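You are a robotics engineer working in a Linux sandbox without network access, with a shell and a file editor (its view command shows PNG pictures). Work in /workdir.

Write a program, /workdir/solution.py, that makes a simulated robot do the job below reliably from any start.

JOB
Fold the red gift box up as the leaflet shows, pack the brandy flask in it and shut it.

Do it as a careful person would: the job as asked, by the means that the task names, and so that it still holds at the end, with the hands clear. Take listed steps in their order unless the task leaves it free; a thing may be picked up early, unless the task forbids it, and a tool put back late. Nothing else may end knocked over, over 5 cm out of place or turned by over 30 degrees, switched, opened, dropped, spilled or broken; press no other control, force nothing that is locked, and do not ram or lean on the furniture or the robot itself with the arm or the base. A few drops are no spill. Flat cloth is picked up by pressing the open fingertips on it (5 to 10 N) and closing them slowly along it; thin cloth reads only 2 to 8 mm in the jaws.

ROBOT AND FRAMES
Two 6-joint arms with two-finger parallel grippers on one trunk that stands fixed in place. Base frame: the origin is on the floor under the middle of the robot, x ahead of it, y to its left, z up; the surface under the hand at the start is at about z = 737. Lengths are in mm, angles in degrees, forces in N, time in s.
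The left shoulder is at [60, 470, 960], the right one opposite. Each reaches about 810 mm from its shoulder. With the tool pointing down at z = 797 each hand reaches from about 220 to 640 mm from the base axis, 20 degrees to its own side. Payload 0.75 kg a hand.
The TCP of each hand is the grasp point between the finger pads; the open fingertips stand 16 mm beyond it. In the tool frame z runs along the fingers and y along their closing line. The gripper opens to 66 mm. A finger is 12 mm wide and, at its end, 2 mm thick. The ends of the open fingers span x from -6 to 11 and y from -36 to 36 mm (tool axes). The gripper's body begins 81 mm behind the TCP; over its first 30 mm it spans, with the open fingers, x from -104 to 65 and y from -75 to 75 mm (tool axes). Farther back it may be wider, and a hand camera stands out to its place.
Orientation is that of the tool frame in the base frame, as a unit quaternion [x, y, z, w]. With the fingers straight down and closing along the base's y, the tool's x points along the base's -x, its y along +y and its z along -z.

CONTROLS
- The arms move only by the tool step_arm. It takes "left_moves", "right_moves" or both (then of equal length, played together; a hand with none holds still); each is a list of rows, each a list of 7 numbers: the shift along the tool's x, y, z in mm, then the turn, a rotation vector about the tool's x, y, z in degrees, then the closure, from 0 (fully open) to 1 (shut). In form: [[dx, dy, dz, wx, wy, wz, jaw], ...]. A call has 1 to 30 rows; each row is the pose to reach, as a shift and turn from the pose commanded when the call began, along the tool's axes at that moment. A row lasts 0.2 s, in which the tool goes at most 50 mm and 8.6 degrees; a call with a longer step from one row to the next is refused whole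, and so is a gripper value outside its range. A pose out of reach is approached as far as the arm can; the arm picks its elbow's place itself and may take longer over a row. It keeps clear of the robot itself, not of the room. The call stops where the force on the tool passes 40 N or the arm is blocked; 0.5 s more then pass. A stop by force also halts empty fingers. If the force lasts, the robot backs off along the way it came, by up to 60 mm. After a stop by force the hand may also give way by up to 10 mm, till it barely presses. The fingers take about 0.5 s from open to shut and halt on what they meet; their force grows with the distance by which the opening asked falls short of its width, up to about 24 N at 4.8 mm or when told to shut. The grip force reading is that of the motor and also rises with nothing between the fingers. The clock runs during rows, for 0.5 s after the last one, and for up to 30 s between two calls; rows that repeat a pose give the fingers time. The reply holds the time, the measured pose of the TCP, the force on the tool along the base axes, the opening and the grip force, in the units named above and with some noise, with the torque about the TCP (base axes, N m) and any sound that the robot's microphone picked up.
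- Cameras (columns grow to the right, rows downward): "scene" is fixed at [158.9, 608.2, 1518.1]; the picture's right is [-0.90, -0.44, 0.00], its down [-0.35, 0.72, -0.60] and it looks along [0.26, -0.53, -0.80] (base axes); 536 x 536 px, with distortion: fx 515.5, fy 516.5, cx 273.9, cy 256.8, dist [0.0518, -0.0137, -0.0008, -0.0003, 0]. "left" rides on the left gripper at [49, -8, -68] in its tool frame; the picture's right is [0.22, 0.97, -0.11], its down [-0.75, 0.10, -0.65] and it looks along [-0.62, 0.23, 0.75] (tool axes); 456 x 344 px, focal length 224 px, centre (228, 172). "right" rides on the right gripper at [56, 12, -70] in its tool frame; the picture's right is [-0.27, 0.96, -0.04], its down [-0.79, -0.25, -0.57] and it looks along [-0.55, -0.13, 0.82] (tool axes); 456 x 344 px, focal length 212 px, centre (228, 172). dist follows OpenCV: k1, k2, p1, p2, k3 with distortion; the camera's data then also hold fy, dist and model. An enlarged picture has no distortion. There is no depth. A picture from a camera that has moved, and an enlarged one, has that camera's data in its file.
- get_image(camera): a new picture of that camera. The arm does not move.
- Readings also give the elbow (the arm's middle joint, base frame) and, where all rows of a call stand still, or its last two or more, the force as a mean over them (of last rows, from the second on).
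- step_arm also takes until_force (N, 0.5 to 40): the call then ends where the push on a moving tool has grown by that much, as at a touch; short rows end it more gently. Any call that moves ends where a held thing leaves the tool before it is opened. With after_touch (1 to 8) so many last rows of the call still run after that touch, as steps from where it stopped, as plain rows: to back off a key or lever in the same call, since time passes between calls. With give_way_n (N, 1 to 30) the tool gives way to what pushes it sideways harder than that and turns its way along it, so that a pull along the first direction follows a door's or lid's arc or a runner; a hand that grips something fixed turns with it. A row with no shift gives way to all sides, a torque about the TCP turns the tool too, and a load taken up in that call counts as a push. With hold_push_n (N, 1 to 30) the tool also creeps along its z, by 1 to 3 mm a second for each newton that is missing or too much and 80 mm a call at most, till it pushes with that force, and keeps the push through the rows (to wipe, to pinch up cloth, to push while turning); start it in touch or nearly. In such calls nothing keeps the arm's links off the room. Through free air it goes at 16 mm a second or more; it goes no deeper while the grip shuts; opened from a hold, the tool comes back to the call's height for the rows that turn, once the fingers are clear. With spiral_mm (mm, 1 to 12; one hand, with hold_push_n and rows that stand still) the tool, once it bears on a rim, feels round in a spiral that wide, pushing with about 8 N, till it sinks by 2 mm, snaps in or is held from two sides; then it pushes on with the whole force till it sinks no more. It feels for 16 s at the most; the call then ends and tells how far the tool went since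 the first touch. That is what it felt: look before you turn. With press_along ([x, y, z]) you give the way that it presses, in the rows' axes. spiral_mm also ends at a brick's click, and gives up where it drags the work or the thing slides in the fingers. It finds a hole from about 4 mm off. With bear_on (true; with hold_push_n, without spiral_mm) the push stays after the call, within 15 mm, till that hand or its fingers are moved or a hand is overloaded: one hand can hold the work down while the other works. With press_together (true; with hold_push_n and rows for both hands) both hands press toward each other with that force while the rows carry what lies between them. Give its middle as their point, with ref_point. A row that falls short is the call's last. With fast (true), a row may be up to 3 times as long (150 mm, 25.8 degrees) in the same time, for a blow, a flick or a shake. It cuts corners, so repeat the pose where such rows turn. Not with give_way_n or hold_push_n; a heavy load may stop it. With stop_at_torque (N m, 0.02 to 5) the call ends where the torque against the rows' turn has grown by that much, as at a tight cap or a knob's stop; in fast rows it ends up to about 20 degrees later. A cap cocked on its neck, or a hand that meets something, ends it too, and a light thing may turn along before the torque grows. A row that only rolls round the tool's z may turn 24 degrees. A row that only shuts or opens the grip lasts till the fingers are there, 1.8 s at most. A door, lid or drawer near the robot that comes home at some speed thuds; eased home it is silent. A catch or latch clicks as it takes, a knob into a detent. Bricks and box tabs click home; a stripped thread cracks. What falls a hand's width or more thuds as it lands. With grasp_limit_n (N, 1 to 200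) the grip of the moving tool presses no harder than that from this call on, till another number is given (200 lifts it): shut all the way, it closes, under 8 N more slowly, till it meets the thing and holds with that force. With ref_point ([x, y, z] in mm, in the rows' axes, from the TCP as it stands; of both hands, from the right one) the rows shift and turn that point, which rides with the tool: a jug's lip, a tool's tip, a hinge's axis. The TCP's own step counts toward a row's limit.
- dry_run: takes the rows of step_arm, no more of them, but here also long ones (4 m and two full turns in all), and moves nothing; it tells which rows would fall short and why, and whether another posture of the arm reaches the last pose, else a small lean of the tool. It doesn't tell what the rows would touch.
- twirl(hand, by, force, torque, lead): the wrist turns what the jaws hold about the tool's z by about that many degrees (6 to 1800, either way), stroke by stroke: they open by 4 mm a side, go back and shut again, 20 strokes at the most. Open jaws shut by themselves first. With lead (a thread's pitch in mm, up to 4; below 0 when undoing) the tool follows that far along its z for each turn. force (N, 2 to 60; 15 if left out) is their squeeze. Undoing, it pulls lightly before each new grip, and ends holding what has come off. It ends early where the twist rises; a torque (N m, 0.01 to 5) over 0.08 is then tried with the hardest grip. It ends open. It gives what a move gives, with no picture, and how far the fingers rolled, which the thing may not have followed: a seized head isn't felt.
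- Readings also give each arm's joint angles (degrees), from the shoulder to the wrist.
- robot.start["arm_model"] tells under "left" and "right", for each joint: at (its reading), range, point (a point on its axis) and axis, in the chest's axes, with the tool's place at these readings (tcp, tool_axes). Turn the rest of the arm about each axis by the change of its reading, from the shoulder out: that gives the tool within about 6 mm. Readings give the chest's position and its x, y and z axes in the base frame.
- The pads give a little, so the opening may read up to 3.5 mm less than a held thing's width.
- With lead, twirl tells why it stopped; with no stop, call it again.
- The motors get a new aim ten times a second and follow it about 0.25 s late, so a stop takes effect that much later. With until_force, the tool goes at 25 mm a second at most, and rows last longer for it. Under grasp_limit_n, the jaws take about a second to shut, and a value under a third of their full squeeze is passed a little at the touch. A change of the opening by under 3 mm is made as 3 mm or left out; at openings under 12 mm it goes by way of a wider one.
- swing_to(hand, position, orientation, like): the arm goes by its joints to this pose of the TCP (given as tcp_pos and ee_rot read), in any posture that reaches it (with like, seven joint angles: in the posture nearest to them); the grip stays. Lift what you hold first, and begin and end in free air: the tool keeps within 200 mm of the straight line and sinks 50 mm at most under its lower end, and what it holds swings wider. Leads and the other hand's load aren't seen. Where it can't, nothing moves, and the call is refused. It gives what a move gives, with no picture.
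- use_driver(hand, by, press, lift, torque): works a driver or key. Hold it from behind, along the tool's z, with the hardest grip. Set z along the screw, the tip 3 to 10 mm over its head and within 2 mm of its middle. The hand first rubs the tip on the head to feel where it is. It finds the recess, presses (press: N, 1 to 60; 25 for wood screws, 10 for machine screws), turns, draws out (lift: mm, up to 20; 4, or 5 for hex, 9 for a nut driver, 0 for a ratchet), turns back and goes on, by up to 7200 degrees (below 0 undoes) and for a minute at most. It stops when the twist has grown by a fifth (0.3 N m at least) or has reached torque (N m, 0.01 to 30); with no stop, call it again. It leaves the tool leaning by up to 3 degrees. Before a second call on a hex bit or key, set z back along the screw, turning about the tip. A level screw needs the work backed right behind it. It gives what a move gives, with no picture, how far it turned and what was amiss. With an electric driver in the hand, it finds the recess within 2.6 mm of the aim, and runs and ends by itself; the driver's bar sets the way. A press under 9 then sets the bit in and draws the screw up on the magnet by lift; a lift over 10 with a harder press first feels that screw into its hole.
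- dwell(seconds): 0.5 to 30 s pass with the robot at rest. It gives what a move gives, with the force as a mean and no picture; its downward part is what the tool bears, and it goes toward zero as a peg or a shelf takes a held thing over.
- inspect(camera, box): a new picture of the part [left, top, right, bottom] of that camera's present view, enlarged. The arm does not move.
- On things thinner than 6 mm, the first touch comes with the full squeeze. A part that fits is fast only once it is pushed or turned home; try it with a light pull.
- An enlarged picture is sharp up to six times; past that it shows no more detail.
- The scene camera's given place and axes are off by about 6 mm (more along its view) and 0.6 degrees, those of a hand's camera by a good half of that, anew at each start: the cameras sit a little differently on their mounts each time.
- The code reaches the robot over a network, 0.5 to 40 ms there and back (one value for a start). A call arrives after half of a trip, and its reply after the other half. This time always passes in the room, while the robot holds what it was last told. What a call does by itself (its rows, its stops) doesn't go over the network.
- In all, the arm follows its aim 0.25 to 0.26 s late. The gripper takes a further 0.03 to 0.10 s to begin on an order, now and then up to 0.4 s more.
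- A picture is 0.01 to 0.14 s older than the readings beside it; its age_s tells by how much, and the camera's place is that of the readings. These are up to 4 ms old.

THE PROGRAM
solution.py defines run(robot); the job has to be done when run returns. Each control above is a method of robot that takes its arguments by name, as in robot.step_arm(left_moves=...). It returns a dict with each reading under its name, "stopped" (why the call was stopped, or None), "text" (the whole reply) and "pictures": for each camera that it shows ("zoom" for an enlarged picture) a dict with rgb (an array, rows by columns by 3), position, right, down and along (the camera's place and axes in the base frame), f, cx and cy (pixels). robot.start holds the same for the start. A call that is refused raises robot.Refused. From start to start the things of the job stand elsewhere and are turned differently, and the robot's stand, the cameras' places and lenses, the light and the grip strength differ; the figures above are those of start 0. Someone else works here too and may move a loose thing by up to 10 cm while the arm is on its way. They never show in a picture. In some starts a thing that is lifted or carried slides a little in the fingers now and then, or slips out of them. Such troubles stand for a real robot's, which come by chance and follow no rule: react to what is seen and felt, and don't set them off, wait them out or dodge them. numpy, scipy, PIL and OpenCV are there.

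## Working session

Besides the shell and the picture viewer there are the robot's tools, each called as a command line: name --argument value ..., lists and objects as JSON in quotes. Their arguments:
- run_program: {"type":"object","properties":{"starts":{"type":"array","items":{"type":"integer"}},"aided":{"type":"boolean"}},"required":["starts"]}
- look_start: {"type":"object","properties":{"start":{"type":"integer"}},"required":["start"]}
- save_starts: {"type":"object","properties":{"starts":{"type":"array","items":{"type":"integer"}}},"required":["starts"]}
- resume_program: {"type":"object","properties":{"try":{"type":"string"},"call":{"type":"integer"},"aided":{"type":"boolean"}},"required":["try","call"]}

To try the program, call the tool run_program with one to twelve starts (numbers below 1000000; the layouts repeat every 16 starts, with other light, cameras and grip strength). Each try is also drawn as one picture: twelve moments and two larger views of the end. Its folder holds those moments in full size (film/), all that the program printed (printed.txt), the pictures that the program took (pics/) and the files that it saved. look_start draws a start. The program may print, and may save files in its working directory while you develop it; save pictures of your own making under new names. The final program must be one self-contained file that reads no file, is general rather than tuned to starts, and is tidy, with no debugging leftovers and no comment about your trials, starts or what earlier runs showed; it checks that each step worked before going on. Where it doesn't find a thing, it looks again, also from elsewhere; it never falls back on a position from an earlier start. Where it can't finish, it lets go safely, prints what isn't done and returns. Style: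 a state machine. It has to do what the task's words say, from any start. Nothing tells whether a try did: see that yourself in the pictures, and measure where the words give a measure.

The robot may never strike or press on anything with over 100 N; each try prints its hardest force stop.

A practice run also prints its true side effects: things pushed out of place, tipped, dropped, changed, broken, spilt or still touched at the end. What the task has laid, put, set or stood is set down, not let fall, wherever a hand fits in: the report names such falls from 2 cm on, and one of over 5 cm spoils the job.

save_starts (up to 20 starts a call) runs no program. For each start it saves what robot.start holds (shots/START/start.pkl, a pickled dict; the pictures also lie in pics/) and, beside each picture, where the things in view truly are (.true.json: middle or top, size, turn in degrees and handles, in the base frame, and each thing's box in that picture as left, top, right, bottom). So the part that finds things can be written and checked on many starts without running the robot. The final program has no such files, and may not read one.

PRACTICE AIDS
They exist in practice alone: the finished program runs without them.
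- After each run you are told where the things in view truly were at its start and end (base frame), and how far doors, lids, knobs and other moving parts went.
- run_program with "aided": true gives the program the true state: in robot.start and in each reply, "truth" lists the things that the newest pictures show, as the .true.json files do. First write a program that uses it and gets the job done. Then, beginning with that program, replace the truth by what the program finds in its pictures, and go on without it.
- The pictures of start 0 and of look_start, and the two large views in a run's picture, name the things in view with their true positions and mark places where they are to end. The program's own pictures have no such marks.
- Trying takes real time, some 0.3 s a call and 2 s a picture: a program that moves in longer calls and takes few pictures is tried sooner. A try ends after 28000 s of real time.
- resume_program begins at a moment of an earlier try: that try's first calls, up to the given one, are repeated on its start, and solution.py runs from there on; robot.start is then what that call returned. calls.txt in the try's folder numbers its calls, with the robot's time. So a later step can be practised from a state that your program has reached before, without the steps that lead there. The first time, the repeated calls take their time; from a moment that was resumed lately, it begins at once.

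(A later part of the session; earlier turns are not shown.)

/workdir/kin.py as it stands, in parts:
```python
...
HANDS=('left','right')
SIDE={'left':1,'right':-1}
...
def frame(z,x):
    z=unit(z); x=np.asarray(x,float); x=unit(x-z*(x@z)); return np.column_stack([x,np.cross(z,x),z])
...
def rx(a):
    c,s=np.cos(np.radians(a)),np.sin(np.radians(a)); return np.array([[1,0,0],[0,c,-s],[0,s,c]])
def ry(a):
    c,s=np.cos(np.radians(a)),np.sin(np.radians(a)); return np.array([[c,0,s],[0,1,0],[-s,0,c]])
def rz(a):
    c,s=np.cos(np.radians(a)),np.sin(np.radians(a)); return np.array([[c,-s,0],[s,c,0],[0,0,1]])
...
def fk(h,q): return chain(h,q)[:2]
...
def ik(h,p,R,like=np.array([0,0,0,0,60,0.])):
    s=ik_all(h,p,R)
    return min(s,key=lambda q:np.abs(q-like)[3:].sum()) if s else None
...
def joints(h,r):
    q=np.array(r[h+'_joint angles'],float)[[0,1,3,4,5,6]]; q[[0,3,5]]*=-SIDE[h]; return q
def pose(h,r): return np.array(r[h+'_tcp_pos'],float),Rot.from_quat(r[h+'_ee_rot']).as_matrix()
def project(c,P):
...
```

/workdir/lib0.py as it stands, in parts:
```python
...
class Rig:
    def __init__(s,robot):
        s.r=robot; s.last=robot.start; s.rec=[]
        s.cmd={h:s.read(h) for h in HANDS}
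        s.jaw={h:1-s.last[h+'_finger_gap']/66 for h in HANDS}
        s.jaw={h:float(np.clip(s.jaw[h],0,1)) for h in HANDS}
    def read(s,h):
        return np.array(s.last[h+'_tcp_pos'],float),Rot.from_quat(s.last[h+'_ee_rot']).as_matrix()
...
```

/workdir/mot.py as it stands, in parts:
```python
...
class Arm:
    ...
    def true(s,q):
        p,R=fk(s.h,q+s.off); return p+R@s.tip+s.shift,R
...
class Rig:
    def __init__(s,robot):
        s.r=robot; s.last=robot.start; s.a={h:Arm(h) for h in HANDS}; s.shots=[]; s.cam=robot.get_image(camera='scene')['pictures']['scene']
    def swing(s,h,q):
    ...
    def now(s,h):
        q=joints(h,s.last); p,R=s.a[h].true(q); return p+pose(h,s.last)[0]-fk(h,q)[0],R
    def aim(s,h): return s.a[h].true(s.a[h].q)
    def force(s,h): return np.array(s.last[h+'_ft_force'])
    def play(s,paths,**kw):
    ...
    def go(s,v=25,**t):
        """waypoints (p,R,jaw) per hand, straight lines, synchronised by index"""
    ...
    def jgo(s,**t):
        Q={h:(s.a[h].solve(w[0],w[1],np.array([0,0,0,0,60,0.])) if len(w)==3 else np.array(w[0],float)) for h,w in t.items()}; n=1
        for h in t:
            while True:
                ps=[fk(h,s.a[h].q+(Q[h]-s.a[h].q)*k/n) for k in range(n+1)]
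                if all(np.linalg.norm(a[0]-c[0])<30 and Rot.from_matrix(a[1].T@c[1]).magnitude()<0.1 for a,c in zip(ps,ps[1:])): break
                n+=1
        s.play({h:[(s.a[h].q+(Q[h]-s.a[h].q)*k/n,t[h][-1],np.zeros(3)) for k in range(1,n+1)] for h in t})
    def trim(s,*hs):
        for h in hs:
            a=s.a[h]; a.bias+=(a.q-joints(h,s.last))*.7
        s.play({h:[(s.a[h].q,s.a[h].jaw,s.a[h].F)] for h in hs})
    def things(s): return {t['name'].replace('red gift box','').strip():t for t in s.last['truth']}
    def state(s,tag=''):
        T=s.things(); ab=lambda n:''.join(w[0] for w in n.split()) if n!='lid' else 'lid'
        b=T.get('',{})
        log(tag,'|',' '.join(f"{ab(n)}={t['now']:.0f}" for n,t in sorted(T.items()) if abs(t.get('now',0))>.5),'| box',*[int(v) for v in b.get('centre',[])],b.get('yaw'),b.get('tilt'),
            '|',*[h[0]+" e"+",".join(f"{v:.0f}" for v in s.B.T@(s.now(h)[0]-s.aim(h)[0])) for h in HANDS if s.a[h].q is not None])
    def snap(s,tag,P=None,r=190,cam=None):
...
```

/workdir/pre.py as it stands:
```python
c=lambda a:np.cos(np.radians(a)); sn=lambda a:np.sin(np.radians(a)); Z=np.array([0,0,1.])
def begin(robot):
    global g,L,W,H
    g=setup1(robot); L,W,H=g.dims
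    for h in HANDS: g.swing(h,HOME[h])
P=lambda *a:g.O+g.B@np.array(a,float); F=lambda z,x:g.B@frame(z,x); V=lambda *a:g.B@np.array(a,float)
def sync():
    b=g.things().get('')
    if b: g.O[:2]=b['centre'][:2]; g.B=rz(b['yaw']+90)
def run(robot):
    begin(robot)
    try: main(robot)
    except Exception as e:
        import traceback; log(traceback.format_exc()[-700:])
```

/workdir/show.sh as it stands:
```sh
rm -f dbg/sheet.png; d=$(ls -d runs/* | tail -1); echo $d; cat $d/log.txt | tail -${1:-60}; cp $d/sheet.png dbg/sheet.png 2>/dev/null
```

run_program --starts '[1]' --aided true

```text
start 1: the program ran to its end; ended at 69 s after 35 calls; force stops 0; side effects: gift box is still touched; picture: runs/017_start1/film.png
truly, at the start (base frame, mm): red gift box middle [386.0, -28.0, 744.0], turned -104.0 degrees; brandy flask middle [417.0, -240.0, 755.0], turned -163.0 degrees; red gift box inside top [390.0, -29.0, 745.0], turned -104.0 degrees; red gift box left front ear middle [345.0, 97.0, 744.0], turned to -0.0 degrees (shut 90.0, open 0.0); red gift box left outer wall middle [414.0, 85.0, 744.0], turned to -0.0 degrees (shut 90.0, open 0.0); red gift box left wall top middle [420.0, 110.0, 744.0], turned to 0.0 degrees (shut 90.0, open 0.0); red gift box left inner wall middle [426.0, 134.0, 744.0], turned to 0.0 degrees (shut 90.0, open 0.0); red gift box front wall middle [317.0, -11.0, 744.0], turned to 0.0 degrees (shut 90.0, open 0.0); red gift box left back ear middle [481.0, 63.0, 744.0], turned to 0.0 degrees (shut 90.0, open 0.0); red gift box back wall middle [456.0, -46.0, 744.0], turned to -0.0 degrees (shut 90.0, open 0.0); red gift box left lid wing middle [548.0, 33.0, 744.0], turned to 0.0 degrees (shut 90.0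, open 0.0); red gift box right inner wall middle [346.0, -191.0, 744.0], turned to 0.0 degrees (shut 90.0, open 0.0); red gift box right front ear middle [291.0, -120.0, 744.0], turned to -0.0 degrees (shut 90.0, open 0.0); red gift box right back ear middle [427.0, -154.0, 744.0], turned to 0.0 degrees (shut 90.0, open 0.0); red gift box right wall top middle [352.0, -167.0, 744.0], turned to 0.0 degrees (shut 90.0, open 0.0); red gift box right outer wall middle [358.0, -142.0, 744.0], turned to -0.0 degrees (shut 90.0, open 0.0)
truly, at the end (base frame, mm): red gift box middle [390.0, -28.0, 744.0], turned -105.0 degrees; brandy flask middle [417.0, -240.0, 755.0], turned -163.0 degrees; red gift box inside top [394.0, -29.0, 745.0], turned -105.0 degrees; red gift box left outer wall middle [421.0, 85.0, 744.0], turned to 0.2 degrees (shut 90.0, open 0.0); red gift box front wall middle [322.0, -9.0, 744.0], turned to 0.0 degrees (shut 90.0, open 0.0); red gift box left front ear middle [352.0, 99.0, 744.0], turned to 0.0 degrees (shut 90.0, open 0.0); red gift box left wall top middle [428.0, 109.0, 744.0], turned to 0.9 degrees (shut 90.0, open 0.0); red gift box left inner wall middle [434.0, 130.0, 756.0], turned to 33.3 degrees (shut 90.0, open 0.0); red gift box back wall middle [460.0, -47.0, 744.0], turned to 0.0 degrees (shut 90.0, open 0.0); red gift box left back ear middle [488.0, 61.0, 744.0], turned to 0.0 degrees (shut 90.0, open 0.0); red gift box left lid wing middle [554.0, 29.0, 744.0], turned to 0.0 degrees (shut 90.0, open 0.0); red gift box lid middle [527.0, -66.0, 744.0], turned to -0.0 degrees (shut 90.0, open 0.0); red gift box right outer wall middle [359.0, -141.0, 744.0], turned to 0.0 degrees (shut 90.0, open 0.0); red gift box right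 front ear middle [293.0, -117.0, 744.0], turned to 0.0 degrees (shut 90.0, open 0.0); red gift box right back ear middle [428.0, -155.0, 744.0], turned to 0.0 degrees (shut 90.0, open 0.0); red gift box right lid wing middle [502.0, -161.0, 744.0], turned to 0.0 degrees (shut 90.0, open 0.0)
truly, parts that move: red gift box left front ear turns from 90 (shut) to 0 (open) degrees: -0 at the start, -0 to -0 on the way, 0 at the end; red gift box left outer wall turns from 90 (shut) to 0 (open) degrees: -0 at the start, -0.1 to 13.3 on the way, 0.2 at the end; red gift box left wall top turns from 90 (shut) to 0 (open) degrees: 0 at the start, 0 to 12.6 on the way, 0.9 at the end; red gift box left inner wall turns from 90 (shut) to 0 (open) degrees: 0 at the start, 0 to 64.3 on the way, 33.3 at the end; red gift box front wall turns from 90 (shut) to 0 (open) degrees: 0 at the start, 0 to 0 on the way, 0 at the end; red gift box left back ear turns from 90 (shut) to 0 (open) degrees: 0 at the start, 0 to 0 on the way, 0 at the end; red gift box back wall turns from 90 (shut) to 0 (open) degrees: -0 at the start, -0 to -0 on the way, 0 at the end; red gift box left lid wing turns from 90 (shut) to 0 (open) degrees: 0 at the start, 0 to 0 on the way, 0 at the end
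```

```bash
cd /workdir && sh show.sh
```

```text
runs/017_start1
down |  | box 387 -25 744 -104.0 0 | l e1,-0,1 r e-1,3,4
push |  | box 387 -25 744 -104.0 0 | l e2,3,2 r e-0,3,4
lift10 | liw=4 lwt=3 | box 387 -25 744 -104.0 0 | l e-0,3,-0 r e-0,3,4
lift20 | liw=10 lwt=8 | box 387 -25 744 -104.0 0 | l e-0,3,1 r e-0,3,4
lift30 | liw=17 lwt=13 | box 387 -25 744 -104.0 0 | l e-0,2,3 r e-0,3,4
lift45 | liw=64 lwt=7 | box 387 -25 744 -104.0 0 | l e-2,-13,12 r e-0,3,4
lift60 | liw=33 | box 387 -25 744 -104.0 0 | l e-16,-28,5 r e-1,4,4
60 | liw=33 | box 387 -25 744 -104.0 0 | l e-16,-28,5 r e-1,4,4
rel | liw=33 | box 387 -24 744 -104.0 0 | l e1,-1,0 r e-1,4,4
20s | liw=33 | box 387 -24 744 -104.0 0 | l e1,-1,1 r e-1,4,4
under | liw=33 | box 387 -24 744 -104.0 0 | l e-1,-0,0 r e-1,4,4
push 69 25 | liw=36 low=7 lwt=2 | box 387 -24 744 -104.0 0 | l e1,1,0 r e-1,4,4
   rel | liw=34 low=1 lwt=1 | box 387 -24 744 -104.0 0 | l e1,-1,1 r e-1,4,4
push 49 40 | liw=59 low=13 lwt=9 | box 387 -24 744 -104.0 0 | l e3,6,-1 r e-1,4,4
   rel | liw=34 lwt=1 | box 387 -24 744 -104.0 0 | l e1,-1,0 r e-1,4,4
push 29 55 | liw=34 lwt=1 | box 387 -24 744 -104.0 0 | l e1,-1,1 r e-1,4,4
   rel | liw=34 lwt=1 | box 387 -24 744 -104.0 0 | l e2,-1,0 r e-1,4,4
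push 9 60 | liw=34 lwt=1 | box 387 -24 744 -104.0 0 | l e5,12,-5 r e-1,4,4
   rel | liw=34 lwt=1 | box 387 -24 744 -104.0 0 | l e1,-1,2 r e-1,4,4
push -11 60 | liw=33 lwt=1 | box 388 -26 744 -105.0 0 | l e15,28,-8 r e2,2,4
   rel | liw=33 lwt=1 | box 388 -26 744 -105.0 0 | l e1,-1,1 r e2,2,4
  TEXT ['left hand out of reach, approached as far as the arm can: row 3 (row 3: the arm would meet the other arm; short by 6.0 mm and 0.0 degrees)']
Traceback (most recent call last):
  File "solution.py", line 161, in run
    try: main(robot)
         ~~~~^^^^^^^
  File "solution.py", line 181, in main
    g.go(left=[(Q(X,y,z),Rl,0)],v=6); g.state(f'push {y-L/2:.0f} {z}')
    ~~~~^^^^^^^^^^^^^^^^^^^^^^^^^^^^
  File "solution.py", line 115, in go
    s.play(paths)
    ~~~~~~^^^^^^^
  File "solution.py", line 101, in play
    if 'out of reach' in s.last['text']: raise RuntimeError('short')
                                         ^^^^^^^^^^^^^^^^^^^^^^^^^^^
RuntimeError: short
```

```bash
cd /workdir
cat > model.py <<'E'
THICK=3.
def net(L,W,H):
    l,w=L/2,W/2; e=l-3.1; el=w-4.2; o=l+H; m=o+6.7; i=m+H-2.7
    d=w+H; ld=W-2.7; g=l-10.8; gw=H-9.8; t=l-15.8; te=d+ld+H-6
    ear=[(w+3.8,e),(w+3.8,e+el-3.5),(w+7.8,e+el),(w+0.63*H,e+el),(w+H-3.4,e+el/2),(w+H-1.8,e)]
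    wing=[(d+3.3+a*ld,g+b*gw) for a,b in ((0,0),(.012,.16),(.047,.35),(.11,.51),(.195,.68),(.42,1),(.755,1))]+[(d+ld-6.5,g)]
    tuck=[(d+ld,t)]+[(te-22+22*np.sin(a),t-22+22*np.cos(a)) for a in np.radians([0,30,60,90])]
    both=lambda p:p+[(x,-y) for x,y in p[::-1]]
    N={'base':(None,None,None,both([(-w,l),(w,l)])),
       'front':('base',(-w,0),(-1,0),both([(-d+11,2),(-d+7.5,8),(-d,11.5),(-d,e),(-w,e)])),
       'back':('base',(w,0),(1,0),both([(w,e),(d,e)])),
       'lid':('back',(d,0),(1,0),both([(d,g),(d+ld,g)])),
       'tuck':('lid',(d+ld,0),(1,0),both(tuck))}
    for h,s in SIDE.items():
        for name,parent,y,poly in (('front ear','front',e,[(-x,y) for x,y in ear]),('back ear','back',e,ear),('wing','lid',g,wing),
                ('outer','base',l,[(w,l),(w+1.6,l+6),(w+1.6,o),(-w-1.6,o),(-w-1.6,l+6),(-w,l)]),
                ('top',h+' outer',o,[(w-2.4,o),(w-2.4,m),(2.4-w,m),(2.4-w,o)]),
                ('inner',h+' top',m,[(w-2.4,m),(w-5.8,i),(5.8-w,i),(2.4-w,m)])):
            N[f'{h} {name}']=(parent,(0,s*y),(0,s),[(x,s*y) for x,y in poly])
    return N
def fold(N,ang):
    T={}
    for name,(parent,at,out,poly) in N.items():
        if parent is None: T[name]=np.eye(3),np.array([0,0,THICK/2]); continue
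        R,p=T[parent]; a=ang.get(name,0); Q=ry(-a*out[0]) if out[0] else rx(a*out[1]); at=np.array([*at,0.])
        T[name]=R@Q,p+R@(at-Q@at)
    return T
TRUTH={'front wall':'front','back wall':'back','lid':'lid','tuck flap':'tuck'}
for h in HANDS: TRUTH.update({f'{h} {a}':f'{h} {b}' for a,b in (('front ear','front ear'),('back ear','back ear'),('lid wing','wing'),('outer wall','outer'),('wall top','top'),('inner wall','inner'))})
def hand_boxes(gap):
    B=[(-30,30,-75,75,95,120),(-106,-50,-23,23,112,155),(43,65,-20,20,80,100),(-50,60,-15,15,100,150),(-40,40,-40,40,120,235)]
    for a,b,x in ((0,10,7),(10,22,10),(22,40,14),(40,58,19),(58,95,28)):
        y=gap/2+min(28,1.5+.42*(a+b+b)/3)
        B+=[(-x,x,gap/2,y,a,b),(-x,x,-y,-gap/2,a,b)]
    B=np.array(B,float); lo,hi=B[:,::2],B[:,1::2]
    return (lo+hi)/2*[1,1,-1],(hi-lo)/2
GRID=np.array([(x,y,z) for x in (-1,0,1) for y in (-1,-.5,0,.5,1) for z in (-1,0,1)])
def hand_points(p,R,gap):
    m,r=hand_boxes(gap); return (m[:,None]+r[:,None]*GRID).reshape(-1,3)@R.T+p
def hand_dist(p,R,gap,P,first=None):
    m,r=hand_boxes(gap); d=np.abs(((P-p)@R)[:,None]-m[:first])-r[:first]
    return (np.linalg.norm(np.maximum(d,0),axis=2)+np.minimum(d.max(2),0)).min()
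E
cat > mk.sh <<'E'
cat kin.py model.py mot.py pre.py exp.py > solution.py
E
cat >> pre.py <<'E'
def tool(az,tilt,roll=0):
    """points along azimuth az (box frame), tilt from vertical; roll 0: camera on the upper side, +-90: jaws one above the other"""
    return g.B@rz(az)@frame([sn(tilt),0,-c(tilt)],[c(tilt),0,sn(tilt)])@rz(roll)
def lower(R,gap=66): return R[:,1]*gap/2*np.sign(R[2,1])
def clear():
    A={h:(*g.now(h),g.last[h+'_finger_gap']) for h in HANDS}
    return round(min(hand_dist(*A['left'],hand_points(*A['right'])),hand_dist(*A['right'],hand_points(*A['left']))))
E
cat > fake.py <<'E'
"""offline dry run of solution.py: checks reach, beam, table and hand-hand clearance"""
import runpy,pickle,sys,numpy as np
S=runpy.run_path('solution.py',run_name='x'); G=S['run'].__globals__
from kin import *
class Fake:
    class Refused(Exception): pass
    def __init__(s):
        s.start=pickle.load(open('shots/1/start.pkl','rb')); s.q={h:joints(h,s.start) for h in HANDS}; s.j={h:0 for h in HANDS}; s.n=0
    def rep(s):
        r={'text':'time','stopped':None,'truth':[],'pictures':{**s.start['pictures'],'zoom':s.start['pictures']['scene']}}
        for h in HANDS:
            q=s.q[h]+np.degrees(G['grav'](h,s.q[h])/G['KP']); p,R=fk(h,q); q=q.copy(); q[[0,3,5]]*=-SIDE[h]
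            r.update({h+'_tcp_pos':p,h+'_ee_rot':Rot.from_matrix(R).as_quat(),h+'_joint angles':np.insert(q,2,0),h+'_finger_gap':66*(1-s.j[h]),h+'_gripper_force':0,h+'_ft_force':[0,0,0]})
        return r
    def swing_to(s,hand,position,orientation): s.q[hand]=ik(hand,np.array(position),Rot.from_quat(orientation).as_matrix()); return s.rep()
    def step_arm(s,**k):
        for h in HANDS:
            p,R=fk(h,s.q[h])
            for r in k.get(h+'_moves',[]): s.q[h]=ik(h,p+R@r[:3],R@Rot.from_rotvec(r[3:6],degrees=True).as_matrix(),s.q[h]); s.j[h]=r[6]
        return s.rep()
    def get_image(s,**k): return s.rep()
    inspect=dwell=get_image
play=G['Rig'].play
def checked(g,paths,**kw):
    n=max(map(len,paths.values())); worst={}
    for i in range(n):
        A={}
        for h in HANDS:
            q,j=(paths[h][min(i,len(paths[h])-1)][:2] if h in paths else (g.a[h].q,g.a[h].jaw)); A[h]=(*g.a[h].true(q),66*(1-j))
            P=G['hand_points'](*A[h]); up=lambda k,v:worst.__setitem__(k,min(worst.get(k,1e9),v))
            up(h[0]+'table',P[:225,2].min()-g.O[2]); up(h[0]+'beam',np.hypot(np.maximum(P[:,0]-178,0),np.maximum(abs(P[:,2]-814.5)-24.5,0)).min()); up(h[0]+'q4',abs(q[4])-8)
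        up('hands',min(G['hand_dist'](*A[a],G['hand_points'](*A[b])) for a,b in (HANDS,HANDS[::-1])))
    bad={k:round(v) for k,v in worst.items() if v<8}
    if bad: G['log']('   !!',bad)
    return play(g,paths,**kw)
G['Rig'].play=checked
G['Rig'].state=lambda g,tag='':G['log'](tag)
S['run'](Fake()); print(' ; '.join(open('log.txt').read().split('\n')))
E
cat > exp.py <<'E'
def front():
    Rr=tool(90,45); Rl=tool(-55,52,90); o=lower(Rl); Q=lambda *a:P(*a)+o
    E=-W/2-H; Y=38; hx,hy=16,10; j=.25
    g.jgo(right=(P(hx,hy,60),Rr,j),left=(Q(E-12,Y,60),Rl,0)); g.go(right=[(P(hx,hy,15),Rr,j)],left=[(Q(E-12,Y,12),Rl,0)],v=10); g.trim(*HANDS)
    hold=lambda f:(P(hx,hy,7),Rr,j,V(-f,f*.25,-14))
    g.go(right=[(P(hx,hy,7),Rr,j),hold(0)],left=[(Q(E-10,Y,1),Rl,0),(Q(E-10,Y,1),Rl,0,V(0,0,-3))],v=4); g.state('down')
    def pt(a,f=9,r=H): return (Q(-W/2-4.5-r*c(a),Y,1+r*sn(a)),Rl,0,V(f*c(a*.7),-f*.25,-f*sn(a*.7)))
    g.go(right=[hold(8)],left=[(Q(E-4.5,Y,1),Rl,0,V(9,-2,-2))],v=4); g.snap('push',cam='left')
    for a in (10,20,30,45,60,70):
        g.go(right=[hold(7)],left=[pt(a)],v=4); g.state(f'lift{a}')
    g.snap('70',cam='left')
    g.go(right=[hold(0)],left=[pt(70,0),pt(70,0,H+8),(Q(E-12,Y,45),Rl,0)],v=6); g.snap('rel',cam='right'); sync()
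    g.go(left=[(Q(E-12,Y,5),Rl,0),pt(15,0,32)],v=6); g.state('under')
    cur=15
    for a in (70,90,105,120,135,150):
        g.go(left=[pt(b,0,32) for b in np.arange(cur,a+1,5)],v=6); g.state(f'push{a}')
        if a==120: g.snap('120')
        cur=a-50
        g.go(left=[pt(b,0,32) for b in np.arange(a,cur-1,-10)],v=6); g.state(f'  rel')
def main(robot):
    front(); g.snap('end'); g.snap('end',cam='right')
E
sh mk.sh; python fake.py
```

```text
   !! {'lq4': -7} ; down ; push ; lift10 ; lift20 ; lift30 ; lift45 ; lift60 ; lift70 ; 70 ; rel ; under ; push70 ;   rel ; push90 ;   rel ; push105 ;   rel ; push120 ; 120 ;   rel ; push135 ;   rel ; push150 ;   rel ; end ; end ; 
```

run_program --starts '[1]' --aided true

```text
start 1: the program ran to its end; ended at 59 s after 35 calls; force stops 0; side effects: gift box is still touched; picture: runs/018_start1/film.png
truly, at the start (base frame, mm): red gift box middle [386.0, -28.0, 744.0], turned -104.0 degrees; brandy flask middle [417.0, -240.0, 755.0], turned -163.0 degrees; red gift box inside top [390.0, -29.0, 745.0], turned -104.0 degrees; red gift box left front ear middle [345.0, 97.0, 744.0], turned to -0.0 degrees (shut 90.0, open 0.0); red gift box left outer wall middle [414.0, 85.0, 744.0], turned to -0.0 degrees (shut 90.0, open 0.0); red gift box left wall top middle [420.0, 110.0, 744.0], turned to 0.0 degrees (shut 90.0, open 0.0); red gift box left inner wall middle [426.0, 134.0, 744.0], turned to 0.0 degrees (shut 90.0, open 0.0); red gift box front wall middle [317.0, -11.0, 744.0], turned to 0.0 degrees (shut 90.0, open 0.0); red gift box left back ear middle [481.0, 63.0, 744.0], turned to 0.0 degrees (shut 90.0, open 0.0); red gift box back wall middle [456.0, -46.0, 744.0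], turned to -0.0 degrees (shut 90.0, open 0.0); red gift box left lid wing middle [548.0, 33.0, 744.0], turned to 0.0 degrees (shut 90.0, open 0.0); red gift box right inner wall middle [346.0, -191.0, 744.0], turned to 0.0 degrees (shut 90.0, open 0.0); red gift box right front ear middle [291.0, -120.0, 744.0], turned to -0.0 degrees (shut 90.0, open 0.0); red gift box right back ear middle [427.0, -154.0, 744.0], turned to 0.0 degrees (shut 90.0, open 0.0); red gift box right wall top middle [352.0, -167.0, 744.0], turned to 0.0 degrees (shut 90.0, open 0.0); red gift box right outer wall middle [358.0, -142.0, 744.0], turned to -0.0 degrees (shut 90.0, open 0.0)
truly, at the end (base frame, mm): red gift box middle [390.0, -22.0, 744.0], turned -106.0 degrees; brandy flask middle [417.0, -240.0, 755.0], turned -163.0 degrees; red gift box inside top [394.0, -23.0, 745.0], turned -106.0 degrees; red gift box front wall middle [322.0, -2.0, 744.0], turned to 1.4 degrees (shut 90.0, open 0.0); red gift box back wall middle [459.0, -43.0, 744.0], turned to 0.0 degrees (shut 90.0, open 0.0); red gift box left front ear middle [354.0, 105.0, 744.0], turned to 0.0 degrees (shut 90.0, open 0.0); red gift box left outer wall middle [423.0, 90.0, 744.0], turned to 0.0 degrees (shut 90.0, open 0.0); red gift box right outer wall middle [357.0, -134.0, 744.0], turned to 0.1 degrees (shut 90.0, open 0.0); red gift box right front ear middle [291.0, -110.0, 744.0], turned to 0.1 degrees (shut 90.0, open 0.0); red gift box left back ear middle [489.0, 65.0, 744.0], turned to 0.1 degrees (shut 90.0, open 0.0); red gift box left wall top middle [431.0, 114.0, 744.0], turned to 0.0 degrees (shut 90.0, open 0.0); red gift box right back ear middle [426.0, -150.0, 744.0], turned to 0.1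 degrees (shut 90.0, open 0.0); red gift box lid middle [526.0, -62.0, 744.0], turned to -0.0 degrees (shut 90.0, open 0.0); red gift box left inner wall middle [438.0, 138.0, 744.0], turned to -0.0 degrees (shut 90.0, open 0.0); red gift box left lid wing middle [555.0, 32.0, 744.0], turned to 0.0 degrees (shut 90.0, open 0.0); red gift box right lid wing middle [499.0, -157.0, 744.0], turned to 0.0 degrees (shut 90.0, open 0.0)
truly, parts that move: red gift box left front ear turns from 90 (shut) to 0 (open) degrees: -0 at the start, -0 to -0 on the way, 0 at the end; red gift box left outer wall turns from 90 (shut) to 0 (open) degrees: -0 at the start, -0 to 0.1 on the way, 0 at the end; red gift box left wall top turns from 90 (shut) to 0 (open) degrees: 0 at the start, 0 to 0 on the way, 0 at the end; red gift box left inner wall turns from 90 (shut) to 0 (open) degrees: 0 at the start, 0 to 0 on the way, -0 at the end; red gift box front wall turns from 90 (shut) to 0 (open) degrees: 0 at the start, 0 to 1.4 on the way, 1.4 at the end; red gift box left back ear turns from 90 (shut) to 0 (open) degrees: 0 at the start, 0 to 0.1 on the way, 0.1 at the end; red gift box back wall turns from 90 (shut) to 0 (open) degrees: -0 at the start, -0 to -0 on the way, 0 at the end; red gift box left lid wing turns from 90 (shut) to 0 (open) degrees: 0 at the start, 0 to 0 on the way, 0 at the end
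```

```bash
cd /workdir && sh show.sh
```

```text
runs/018_start1
down |  | box 387 -27 744 -104.0 0 | l e1,-1,1 r e-0,2,-0
push |  | box 391 -25 744 -106.0 0 | l e8,5,1 r e-18,10,1
lift10 | fw=1 | box 389 -22 744 -106.0 0 | l e28,19,7 r e-26,13,0
lift20 | fw=1 | box 389 -22 744 -106.0 0 | l e27,18,7 r e-26,13,0
lift30 | fw=1 | box 389 -22 744 -106.0 0 | l e25,16,5 r e-26,13,0
lift45 | fw=1 | box 389 -22 744 -106.0 0 | l e20,17,-0 r e-26,13,0
lift60 | fw=1 | box 389 -22 744 -106.0 0 | l e14,16,-5 r e-26,13,0
lift70 | fw=1 | box 389 -22 744 -106.0 0 | l e11,15,-5 r e-26,13,0
70 | fw=1 | box 389 -22 744 -106.0 0 | l e11,15,-5 r e-26,13,0
rel | fw=1 | box 390 -22 744 -106.0 0 | l e1,-1,2 r e-25,12,-0
under | fw=1 | box 390 -22 744 -106.0 0 | l e-0,-1,0 r e-26,11,-0
push70 | fw=1 | box 390 -22 744 -106.0 0 | l e-1,-2,2 r e-26,11,-0
  rel | fw=1 | box 390 -22 744 -106.0 0 | l e0,-2,0 r e-26,11,-0
push90 | fw=1 | box 390 -22 744 -106.0 0 | l e1,-1,1 r e-25,11,-0
  rel | fw=1 | box 390 -22 744 -106.0 0 | l e2,0,0 r e-25,11,-0
push105 | fw=1 | box 390 -22 744 -106.0 0 | l e-1,-2,1 r e-25,11,-0
  rel | fw=1 | box 390 -22 744 -106.0 0 | l e1,-1,2 r e-25,11,-0
push120 | fw=1 | box 390 -22 744 -106.0 0 | l e-0,-0,0 r e-25,11,-0
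120 | fw=1 | box 390 -22 744 -106.0 0 | l e-0,-0,0 r e-25,11,-0
  rel | fw=1 | box 390 -22 744 -106.0 0 | l e1,-2,2 r e-25,11,-0
push135 | fw=1 | box 390 -22 744 -106.0 0 | l e-1,-1,1 r e-25,11,-0
  rel | fw=1 | box 390 -22 744 -106.0 0 | l e1,-0,2 r e-25,11,-0
push150 | fw=1 | box 390 -22 744 -106.0 0 | l e0,-1,2 r e-25,11,-0
  rel | fw=1 | box 390 -22 744 -106.0 0 | l e1,-1,2 r e-25,11,-0
end | fw=1 | box 390 -22 744 -106.0 0 | l e1,-1,2 r e-25,11,-0
end | fw=1 | box 390 -22 744 -106.0 0 | l e1,-1,2 r e-25,11,-0
```

View /workdir/dbg/sheet.png

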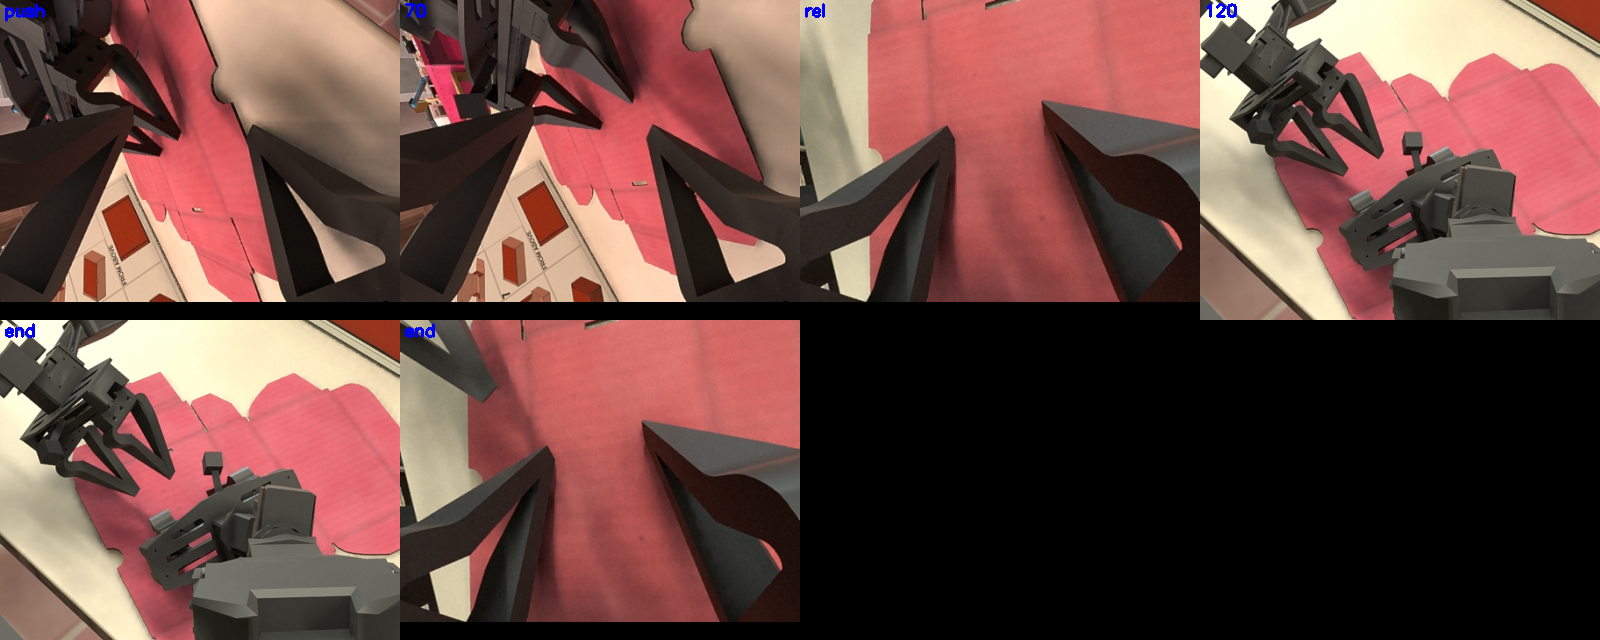

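```bash
cd /workdir
cat > exp.py <<'E'
def front():
    Rr=tool(90,45); Rl=tool(0,28,90); o=lower(Rl); Q=lambda *a:P(*a)+o
    E=-W/2-H; Y=35; hx,hy=16,15; j=.25
    g.jgo(right=(P(hx,hy,60),Rr,j),left=(Q(E-4,Y,60),Rl,0)); g.go(right=[(P(hx,hy,15),Rr,j)],left=[(Q(E-4,Y,12),Rl,0)],v=10); g.trim(*HANDS)
    hold=lambda f:(P(hx,hy,7),Rr,j,V(-f,0,-18))
    g.go(right=[(P(hx,hy,7),Rr,j),hold(0)],left=[(Q(E-4,Y,1),Rl,0),(Q(E-4,Y,1),Rl,0,V(0,0,-3))],v=4); g.state('down')
    def pt(a,f=7,r=H): return (Q(-W/2-r*c(a),Y,1+r*sn(a)),Rl,0,V(f*c(a*.7),0,-f*sn(a*.7)))
    g.go(right=[hold(3)],left=[(Q(E,Y,1),Rl,0,V(7,0,-2))],v=4); g.snap('push',cam='left')
    for a in (5,10,20,30,45,60,70):
        g.go(right=[hold(3)],left=[pt(a)],v=4); g.state(f'lift{a}')
        if a==30 and g.things().get('front wall',{'now':50})['now']<5: return
    g.snap('70',cam='left')
    g.go(right=[hold(0)],left=[pt(70,0),pt(70,0,H+8),(Q(E-4,Y,45),Rl,0)],v=6); g.snap('rel',cam='right'); sync()
    g.go(left=[(Q(E-4,Y,5),Rl,0),pt(15,0,32)],v=6); g.state('under')
    cur=15
    for a in (70,90,105,120,135):
        g.go(left=[pt(b,0,32) for b in np.arange(cur,a+1,5)],v=6); g.state(f'push{a}')
        if a==120: g.snap('120')
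        cur=a-50
        g.go(left=[pt(b,0,32) for b in np.arange(a,cur-1,-10)],v=6); g.state(f'  rel')
def main(robot):
    front(); g.snap('end',cam='right')
E
sh mk.sh; python fake.py
```

```text
down ; push ; lift5 ; lift10 ; lift20 ; lift30 ; lift45 ; lift60 ; lift70 ; 70 ; rel ; under ; push70 ;   rel ; push90 ;   rel ;    !! {'hands': 7} ; push105 ;    !! {'hands': 7} ;   rel ;    !! {'hands': 3} ; push120 ; 120 ;    !! {'hands': 3} ;   rel ;    !! {'hands': 3} ; push135 ;    !! {'hands': 3} ;   rel ; end ; 
```

run_program --starts '[1]' --aided true

```text
start 1: the program ran to its end; ended at 19 s after 15 calls; force stops 0; side effects: gift box is still touched; picture: runs/019_start1/film.png
truly, at the start (base frame, mm): red gift box middle [386.0, -28.0, 744.0], turned -104.0 degrees; brandy flask middle [417.0, -240.0, 755.0], turned -163.0 degrees; red gift box inside top [390.0, -29.0, 745.0], turned -104.0 degrees; red gift box left front ear middle [345.0, 97.0, 744.0], turned to -0.0 degrees (shut 90.0, open 0.0); red gift box left outer wall middle [414.0, 85.0, 744.0], turned to -0.0 degrees (shut 90.0, open 0.0); red gift box left wall top middle [420.0, 110.0, 744.0], turned to 0.0 degrees (shut 90.0, open 0.0); red gift box left inner wall middle [426.0, 134.0, 744.0], turned to 0.0 degrees (shut 90.0, open 0.0); red gift box front wall middle [317.0, -11.0, 744.0], turned to 0.0 degrees (shut 90.0, open 0.0); red gift box left back ear middle [481.0, 63.0, 744.0], turned to 0.0 degrees (shut 90.0, open 0.0); red gift box back wall middle [456.0, -46.0, 744.0], turned to -0.0 degrees (shut 90.0, open 0.0); red gift box left lid wing middle [548.0, 33.0, 744.0], turned to 0.0 degrees (shut 90.0, open 0.0); red gift box right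 inner wall middle [346.0, -191.0, 744.0], turned to 0.0 degrees (shut 90.0, open 0.0); red gift box right front ear middle [291.0, -120.0, 744.0], turned to -0.0 degrees (shut 90.0, open 0.0); red gift box right back ear middle [427.0, -154.0, 744.0], turned to 0.0 degrees (shut 90.0, open 0.0); red gift box right wall top middle [352.0, -167.0, 744.0], turned to 0.0 degrees (shut 90.0, open 0.0); red gift box right outer wall middle [358.0, -142.0, 744.0], turned to -0.0 degrees (shut 90.0, open 0.0)
truly, at the end (base frame, mm): red gift box middle [387.0, -27.0, 744.0], turned -104.0 degrees; brandy flask middle [417.0, -240.0, 755.0], turned -163.0 degrees; red gift box inside top [391.0, -27.0, 745.0], turned -104.0 degrees; red gift box back wall middle [457.0, -44.0, 744.0], turned to 0.0 degrees (shut 90.0, open 0.0); red gift box left front ear middle [346.0, 99.0, 744.0], turned to 0.0 degrees (shut 90.0, open 0.0); red gift box front wall middle [318.0, -9.0, 744.0], turned to 0.5 degrees (shut 90.0, open 0.0); red gift box left outer wall middle [416.0, 87.0, 744.0], turned to 0.0 degrees (shut 90.0, open 0.0); red gift box left wall top middle [422.0, 112.0, 744.0], turned to -0.0 degrees (shut 90.0, open 0.0); red gift box right outer wall middle [359.0, -140.0, 744.0], turned to 0.0 degrees (shut 90.0, open 0.0); red gift box left back ear middle [483.0, 65.0, 744.0], turned to 0.0 degrees (shut 90.0, open 0.0); red gift box lid middle [525.0, -61.0, 744.0], turned to 0.0 degrees (shut 90.0, open 0.0); red gift box left inner wall middle [428.0, 136.0, 744.0], turned to -0.0 degrees (shut 90.0, open 0.0); red gift box right front ear middle [292.0, -118.0, 744.0], turned to 0.0 degrees (shut 90.0, open 0.0); red gift box left lid wing middle [550.0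, 34.0, 744.0], turned to 0.0 degrees (shut 90.0, open 0.0); red gift box right lid wing middle [501.0, -157.0, 744.0], turned to 0.0 degrees (shut 90.0, open 0.0); red gift box tuck flap middle [589.0, -78.0, 744.0], turned to -0.0 degrees (shut 90.0, open 0.0)
truly, parts that move: red gift box left front ear turns from 90 (shut) to 0 (open) degrees: -0 at the start, -0 to -0 on the way, 0 at the end; red gift box left outer wall turns from 90 (shut) to 0 (open) degrees: -0 at the start, -0 to -0 on the way, 0 at the end; red gift box left wall top turns from 90 (shut) to 0 (open) degrees: 0 at the start, 0 to 0 on the way, -0 at the end; red gift box left inner wall turns from 90 (shut) to 0 (open) degrees: 0 at the start, 0 to 0 on the way, -0 at the end; red gift box front wall turns from 90 (shut) to 0 (open) degrees: 0 at the start, 0 to 4.1 on the way, 0.5 at the end; red gift box left back ear turns from 90 (shut) to 0 (open) degrees: 0 at the start, 0 to 0 on the way, 0 at the end; red gift box back wall turns from 90 (shut) to 0 (open) degrees: -0 at the start, -0 to -0 on the way, 0 at the end; red gift box left lid wing turns from 90 (shut) to 0 (open) degrees: 0 at the start, 0 to 0 on the way, 0 at the end
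```

```bash
cd /workdir && sh show.sh
```

```text
runs/019_start1
down |  | box 387 -27 744 -104.0 0 | l e-1,3,0 r e-0,2,-0
push |  | box 387 -27 744 -104.0 0 | l e2,3,0 r e-0,2,-0
lift5 |  | box 387 -27 744 -104.0 0 | l e2,3,-3 r e-0,2,-0
lift10 | fw=4 | box 387 -27 744 -104.0 0 | l e2,3,-4 r e-0,2,-0
lift20 |  | box 387 -27 744 -104.0 0 | l e26,23,2 r e-0,2,-0
lift30 |  | box 387 -27 744 -104.0 0 | l e23,22,1 r e-0,2,-0
end |  | box 387 -27 744 -104.0 0 | l e23,22,1 r e-0,2,-0
```

```bash
cd /workdir
cat > exp.py <<'E'
def slerp(A,B,t): return A@Rot.from_rotvec(Rot.from_matrix(A.T@B).as_rotvec()*np.clip(t,0,1)).as_matrix()
OTHER={'left':'right','right':'left'}
def go(h,ws,v=25): g.go(v=v,**{h:ws})
def press(h,x,y,f=18,tilt=45,new=True):
    R=tool(-90*SIDE[h],tilt); j=.1
    if new: g.jgo(**{h:(P(x,y,90),R,j)})
    else: p=g.now(h)[0]; go(h,[(p,R,j),(p+Z*15,R,j)],8)
    go(h,[(P(x,y,18),R,j)],12); go(h,[(P(x,y,7),R,j),(P(x,y,7),R,j,V(0,0,-f))],4)
def leave(h,d=(0,0,90)):
    p=g.now(h)[0]; R=g.aim(h)[1]; j=g.a[h].jaw; go(h,[(p,R,j),(p+V(*d),R,j)],15)
def scoop(h,X,hinge,r,lifts=(25,35,43,51),f=4.5):
    s=SIDE[h]; R=tool(-90*s,55,90*s); o=lower(R); Q=lambda y,z:P(X,s*y,z)+o; E=hinge+r
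    g.jgo(**{h:(Q(E+10,70),R,0)}); go(h,[(Q(E+6,12),R,0)],10); g.trim(h)
    for top in (*lifts,None):
        go(h,[(Q(E+5,1),R,0),(Q(E+5,1),R,0,V(0,0,-2)),(Q(E,1),R,0,V(0,-s*f,-1)),(Q(E-3,1),R,0,V(0,-s*f,0))],3)
        y=s*(g.B.T@(g.now(h)[0]-o-g.O))[1]; g.state(f'push {y-E:.1f}')
        if y<E-8: return R
        if top is None: raise ValueError('not under')
        pt=lambda a,f,r=r:(Q(hinge+r*c(a),1+r*sn(a)),R,0,V(0,-s*f*c(a),-f*sn(a)))
        go(h,[pt(a,f) for a in np.linspace(3,top,8)],4); g.state(f' lift{top}')
        go(h,[pt(top,0),pt(top,0,r+10),(Q(E+8,8),R,0)],6); g.state(' rel')
def wall(d,lean):
    """d=-1 front, +1 back"""
    press('right',d*45,10); sync()
    R0=scoop('left',d*(W/2+19),L/2-3.1,W/2-4.2)
    sg=np.sign(R0[2,1]); Y=L/2-16
    def pt(a,R,r=28,y=Y,gap=66): return (P(d*(W/2+r*c(a)+1.5*sn(a)),y,1.5+r*sn(a)-1.5*c(a))+R[:,1]*sg*gap/2,R,1-gap/66 if gap>4 else 1)
    go('left',[pt(4,R0,22,L/2+20)],5)
    press('right',-d*5,15,new=False); sync()
    go('left',[pt(8,R0,30,L/2+10),pt(14,R0,32,L/2+3),pt(14,R0,32)],3); g.snap('under',cam='left')
    def R1(a):
        up=V(d*c(a),0,sn(a)); z=-(up*c(lean)+V(0,1,0)*sn(lean)); y=sg*V(-d*sn(a),0,c(a)); return np.column_stack([np.cross(y,z),y,z])
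    go('left',[pt(a,slerp(R0,R1(80),(a-15)/65),32-a/16) for a in range(20,81,5)],6); g.snap('80',cam='right')
    go('left',[pt(80,R1(80),27,gap=k) for k in (50,35,20,8,3,3)],10); g.state(f"pinch {g.last['left_finger_gap']} {g.last['left_gripper_force']}")
    leave('right',(0,-30,70)); go('right',[(P(-20,-190,110),g.aim('right')[1],0)])
    return pt,R1
def twist(pt,R1,tops):
    cur=80
    for top in tops:
        go('left',[(*pt(a,R1(a),27,gap=3),V(0,0,-3)) for a in [cur]*3+list(np.linspace(cur,top,8))],10); g.state(f'twist{top}')
        cur=top-35
        go('left',[pt(a,R1(a),27,gap=3) for a in np.linspace(top,cur,6)]+[pt(cur,R1(cur),27,gap=30)]*3,10); g.snap(f' rel',cam='right'); sync()
    p,R=g.aim('left'); go('left',[(p-R[:,2]*100,R,.5)],15); g.snap('out')
def main(robot):
    twist(*wall(-1,35),(105,115,122))
    twist(*wall(1,49),(105,115))
E
sh mk.sh; sed -i 's/if y<E-8: return R/if y<E-8 or not g.last["truth"]: return R/' exp.py; sh mk.sh; python fake.py
```

```text
   !! {'rq4': 8} ;    !! {'rq4': 8} ; push -19.0 ;    !! {'rtable': -26} ;    !! {'rtable': -5} ; under ; 80 ; pinch 0.0 0 ;    !! {'rtable': -25} ; twist105 ;  rel ; twist115 ;  rel ; twist122 ;  rel ; out ; push -30.3 ;    !! {'rtable': -26} ;    !! {'rtable': -4} ; under ; 80 ; pinch 0.0 0 ;    !! {'rtable': -25} ; twist105 ;  rel ; twist115 ;  rel ; out ; 
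```

run_program --starts '[1]' --aided true

```text
start 1: the program ran to its end; ended at 60 s after 29 calls; force stops 0; side effects: gift box left front ear is still touched; picture: runs/020_start1/film.png
truly, at the start (base frame, mm): red gift box middle [386.0, -28.0, 744.0], turned -104.0 degrees; brandy flask middle [417.0, -240.0, 755.0], turned -163.0 degrees; red gift box inside top [390.0, -29.0, 745.0], turned -104.0 degrees; red gift box left front ear middle [345.0, 97.0, 744.0], turned to -0.0 degrees (shut 90.0, open 0.0); red gift box left outer wall middle [414.0, 85.0, 744.0], turned to -0.0 degrees (shut 90.0, open 0.0); red gift box left wall top middle [420.0, 110.0, 744.0], turned to 0.0 degrees (shut 90.0, open 0.0); red gift box left inner wall middle [426.0, 134.0, 744.0], turned to 0.0 degrees (shut 90.0, open 0.0); red gift box front wall middle [317.0, -11.0, 744.0], turned to 0.0 degrees (shut 90.0, open 0.0); red gift box left back ear middle [481.0, 63.0, 744.0], turned to 0.0 degrees (shut 90.0, open 0.0); red gift box back wall middle [456.0, -46.0, 744.0], turned to -0.0 degrees (shut 90.0, open 0.0); red gift box left lid wing middle [548.0, 33.0, 744.0], turned to 0.0 degrees (shut 90.0, open 0.0); red gift box right inner wall middle [346.0, -191.0, 744.0], turned to 0.0 degrees (shut 90.0, open 0.0); red gift box right front ear middle [291.0, -120.0, 744.0], turned to -0.0 degrees (shut 90.0, open 0.0); red gift box right back ear middle [427.0, -154.0, 744.0], turned to 0.0 degrees (shut 90.0, open 0.0); red gift box right wall top middle [352.0, -167.0, 744.0], turned to 0.0 degrees (shut 90.0, open 0.0); red gift box right outer wall middle [358.0, -142.0, 744.0], turned to -0.0 degrees (shut 90.0, open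 0.0)
truly, at the end (base frame, mm): red gift box middle [438.0, -45.0, 747.0], turned -59.0 degrees; brandy flask middle [444.0, -262.0, 755.0], turned -174.0 degrees; red gift box inside top [441.0, -43.0, 748.0], turned -59.0 degrees; red gift box left front ear middle [336.0, 15.0, 775.0], turned to 51.8 degrees (shut 90.0, open 0.0); red gift box left outer wall middle [378.0, 55.0, 748.0], turned to -0.5 degrees (shut 90.0, open 0.0); red gift box left wall top middle [365.0, 77.0, 748.0], turned to 0.0 degrees (shut 90.0, open 0.0); red gift box left inner wall middle [352.0, 99.0, 748.0], turned to 0.0 degrees (shut 90.0, open 0.0); red gift box left back ear middle [441.0, 87.0, 746.0], turned to 0.1 degrees (shut 90.0, open 0.0); red gift box front wall middle [380.0, -80.0, 761.0], turned to 33.0 degrees (shut 90.0, open 0.0); red gift box right front ear middle [438.0, -176.0, 759.0], turned to -2.5 degrees (shut 90.0, open 0.0); red gift box back wall middle [500.0, -8.0, 745.0], turned to 1.1 degrees (shut 90.0, open 0.0); red gift box left lid wing middle [510.0, 112.0, 746.0], turned to 0.0 degrees (shut 90.0, open 0.0); red gift box lid middle [560.0, 27.0, 745.0], turned to 0.7 degrees (shut 90.0, open 0.0); red gift box right outer wall middle [498.0, -145.0, 746.0], turned to 0.8 degrees (shut 90.0, open 0.0); red gift box right wall top middle [511.0, -168.0, 746.0], turned to 0.4 degrees (shut 90.0, open 0.0); red gift box right inner wall middle [524.0, -189.0, 747.0], turned to 0.3 degrees (shut 90.0, open 0.0)
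truly, parts that move: red gift box left front ear turns from 90 (shut) to 0 (open) degrees: -0 at the start, -0 to 67.2 on the way, 51.8 at the end; red gift box left outer wall turns from 90 (shut) to 0 (open) degrees: -0 at the start, -7.5 to -0 on the way, -0.5 at the end; red gift box left wall top turns from 90 (shut) to 0 (open) degrees: 0 at the start, 0 to 0 on the way, 0 at the end; red gift box left inner wall turns from 90 (shut) to 0 (open) degrees: 0 at the start, 0 to 0 on the way, 0 at the end; red gift box front wall turns from 90 (shut) to 0 (open) degrees: 0 at the start, 0 to 69.6 on the way, 33 at the end; red gift box left back ear turns from 90 (shut) to 0 (open) degrees: 0 at the start, 0 to 0.1 on the way, 0.1 at the end; red gift box back wall turns from 90 (shut) to 0 (open) degrees: -0 at the start, -0 to 5.8 on the way, 1.1 at the end; red gift box left lid wing turns from 90 (shut) to 0 (open) degrees: 0 at the start, 0 to 0 on the way, 0 at the end
```

```bash
cd /workdir && sh show.sh
```

```text
runs/020_start1
push 0.3 |  | box 387 -27 744 -104.0 0 | l e2,3,2 r e0,2,0
 lift25 | lfe=21 | box 387 -27 744 -104.0 0 | l e-1,1,-0 r e0,2,0
 rel | lfe=5 | box 387 -27 744 -104.0 0 | l e-2,-1,-0 r e0,2,0
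push -17.0 | lfe=16 | box 387 -27 744 -104.0 0 | l e-11,-14,2 r e-0,2,0
under | fw=4 lfe=35 | box 387 -27 744 -104.0 0 | l e5,14,-6 r e1,1,-0
80 | fw=31 lfe=67 row=1 | box 396 -34 744 -106.0 0 | l e-6,16,-16 r e10,-3,-0
pinch 12.5 31.5 | fw=42 lfe=50 row=1 | box 396 -31 744 -93.0 0 | l e6,19,-15 r e6,-2,-0
twist105 | bw=3 fw=70 lfe=60 low=-8 rfe=-4 row=5 | box 431 -30 756 -64.0 6 | l e-4,-6,1 r e-0,1,1
 rel | bw=1 fw=34 lfe=46 lid=1 rfe=-2 row=1 | box 432 -26 745 -66.0 1 | l e-2,0,-2 r e-0,1,1
  TEXT ['left hand out of reach, approached as far as the arm can: row 4 (row 4: joint 4 at its end (1 is at the shoulder); short by 7.0 mm and 4.0 degrees)']
))
    ~~~~~^^^^^^^^^^^^^^^^^^^^^^^^^^^^
  File "solution.py", line 252, in twist
    go('left',[(*pt(a,R1(a),27,gap=3),V(0,0,-3)) for a in [cur]*3+list(np.linspace(cur,top,8))],10); g.state(f'twist{top}')
    ~~^^^^^^^^^^^^^^^^^^^^^^^^^^^^^^^^^^^^^^^^^^^^^^^^^^^^^^^^^^^^^^^^^^^^^^^^^^^^^^^^^^^^^^^^^^^^^
  File "solution.py", line 215, in go
    def go(h,ws,v=25): g.go(v=v,**{h:ws})
                       ~~~~^^^^^^^^^^^^^^
  File "solution.py", line 157, in go
    s.play(paths)
    ~~~~~~^^^^^^^
  File "solution.py", line 143, in play
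    if 'out of reach' in s.last['text']: raise RuntimeError('short')
                                         ^^^^^^^^^^^^^^^^^^^^^^^^^^^
RuntimeError: short
```

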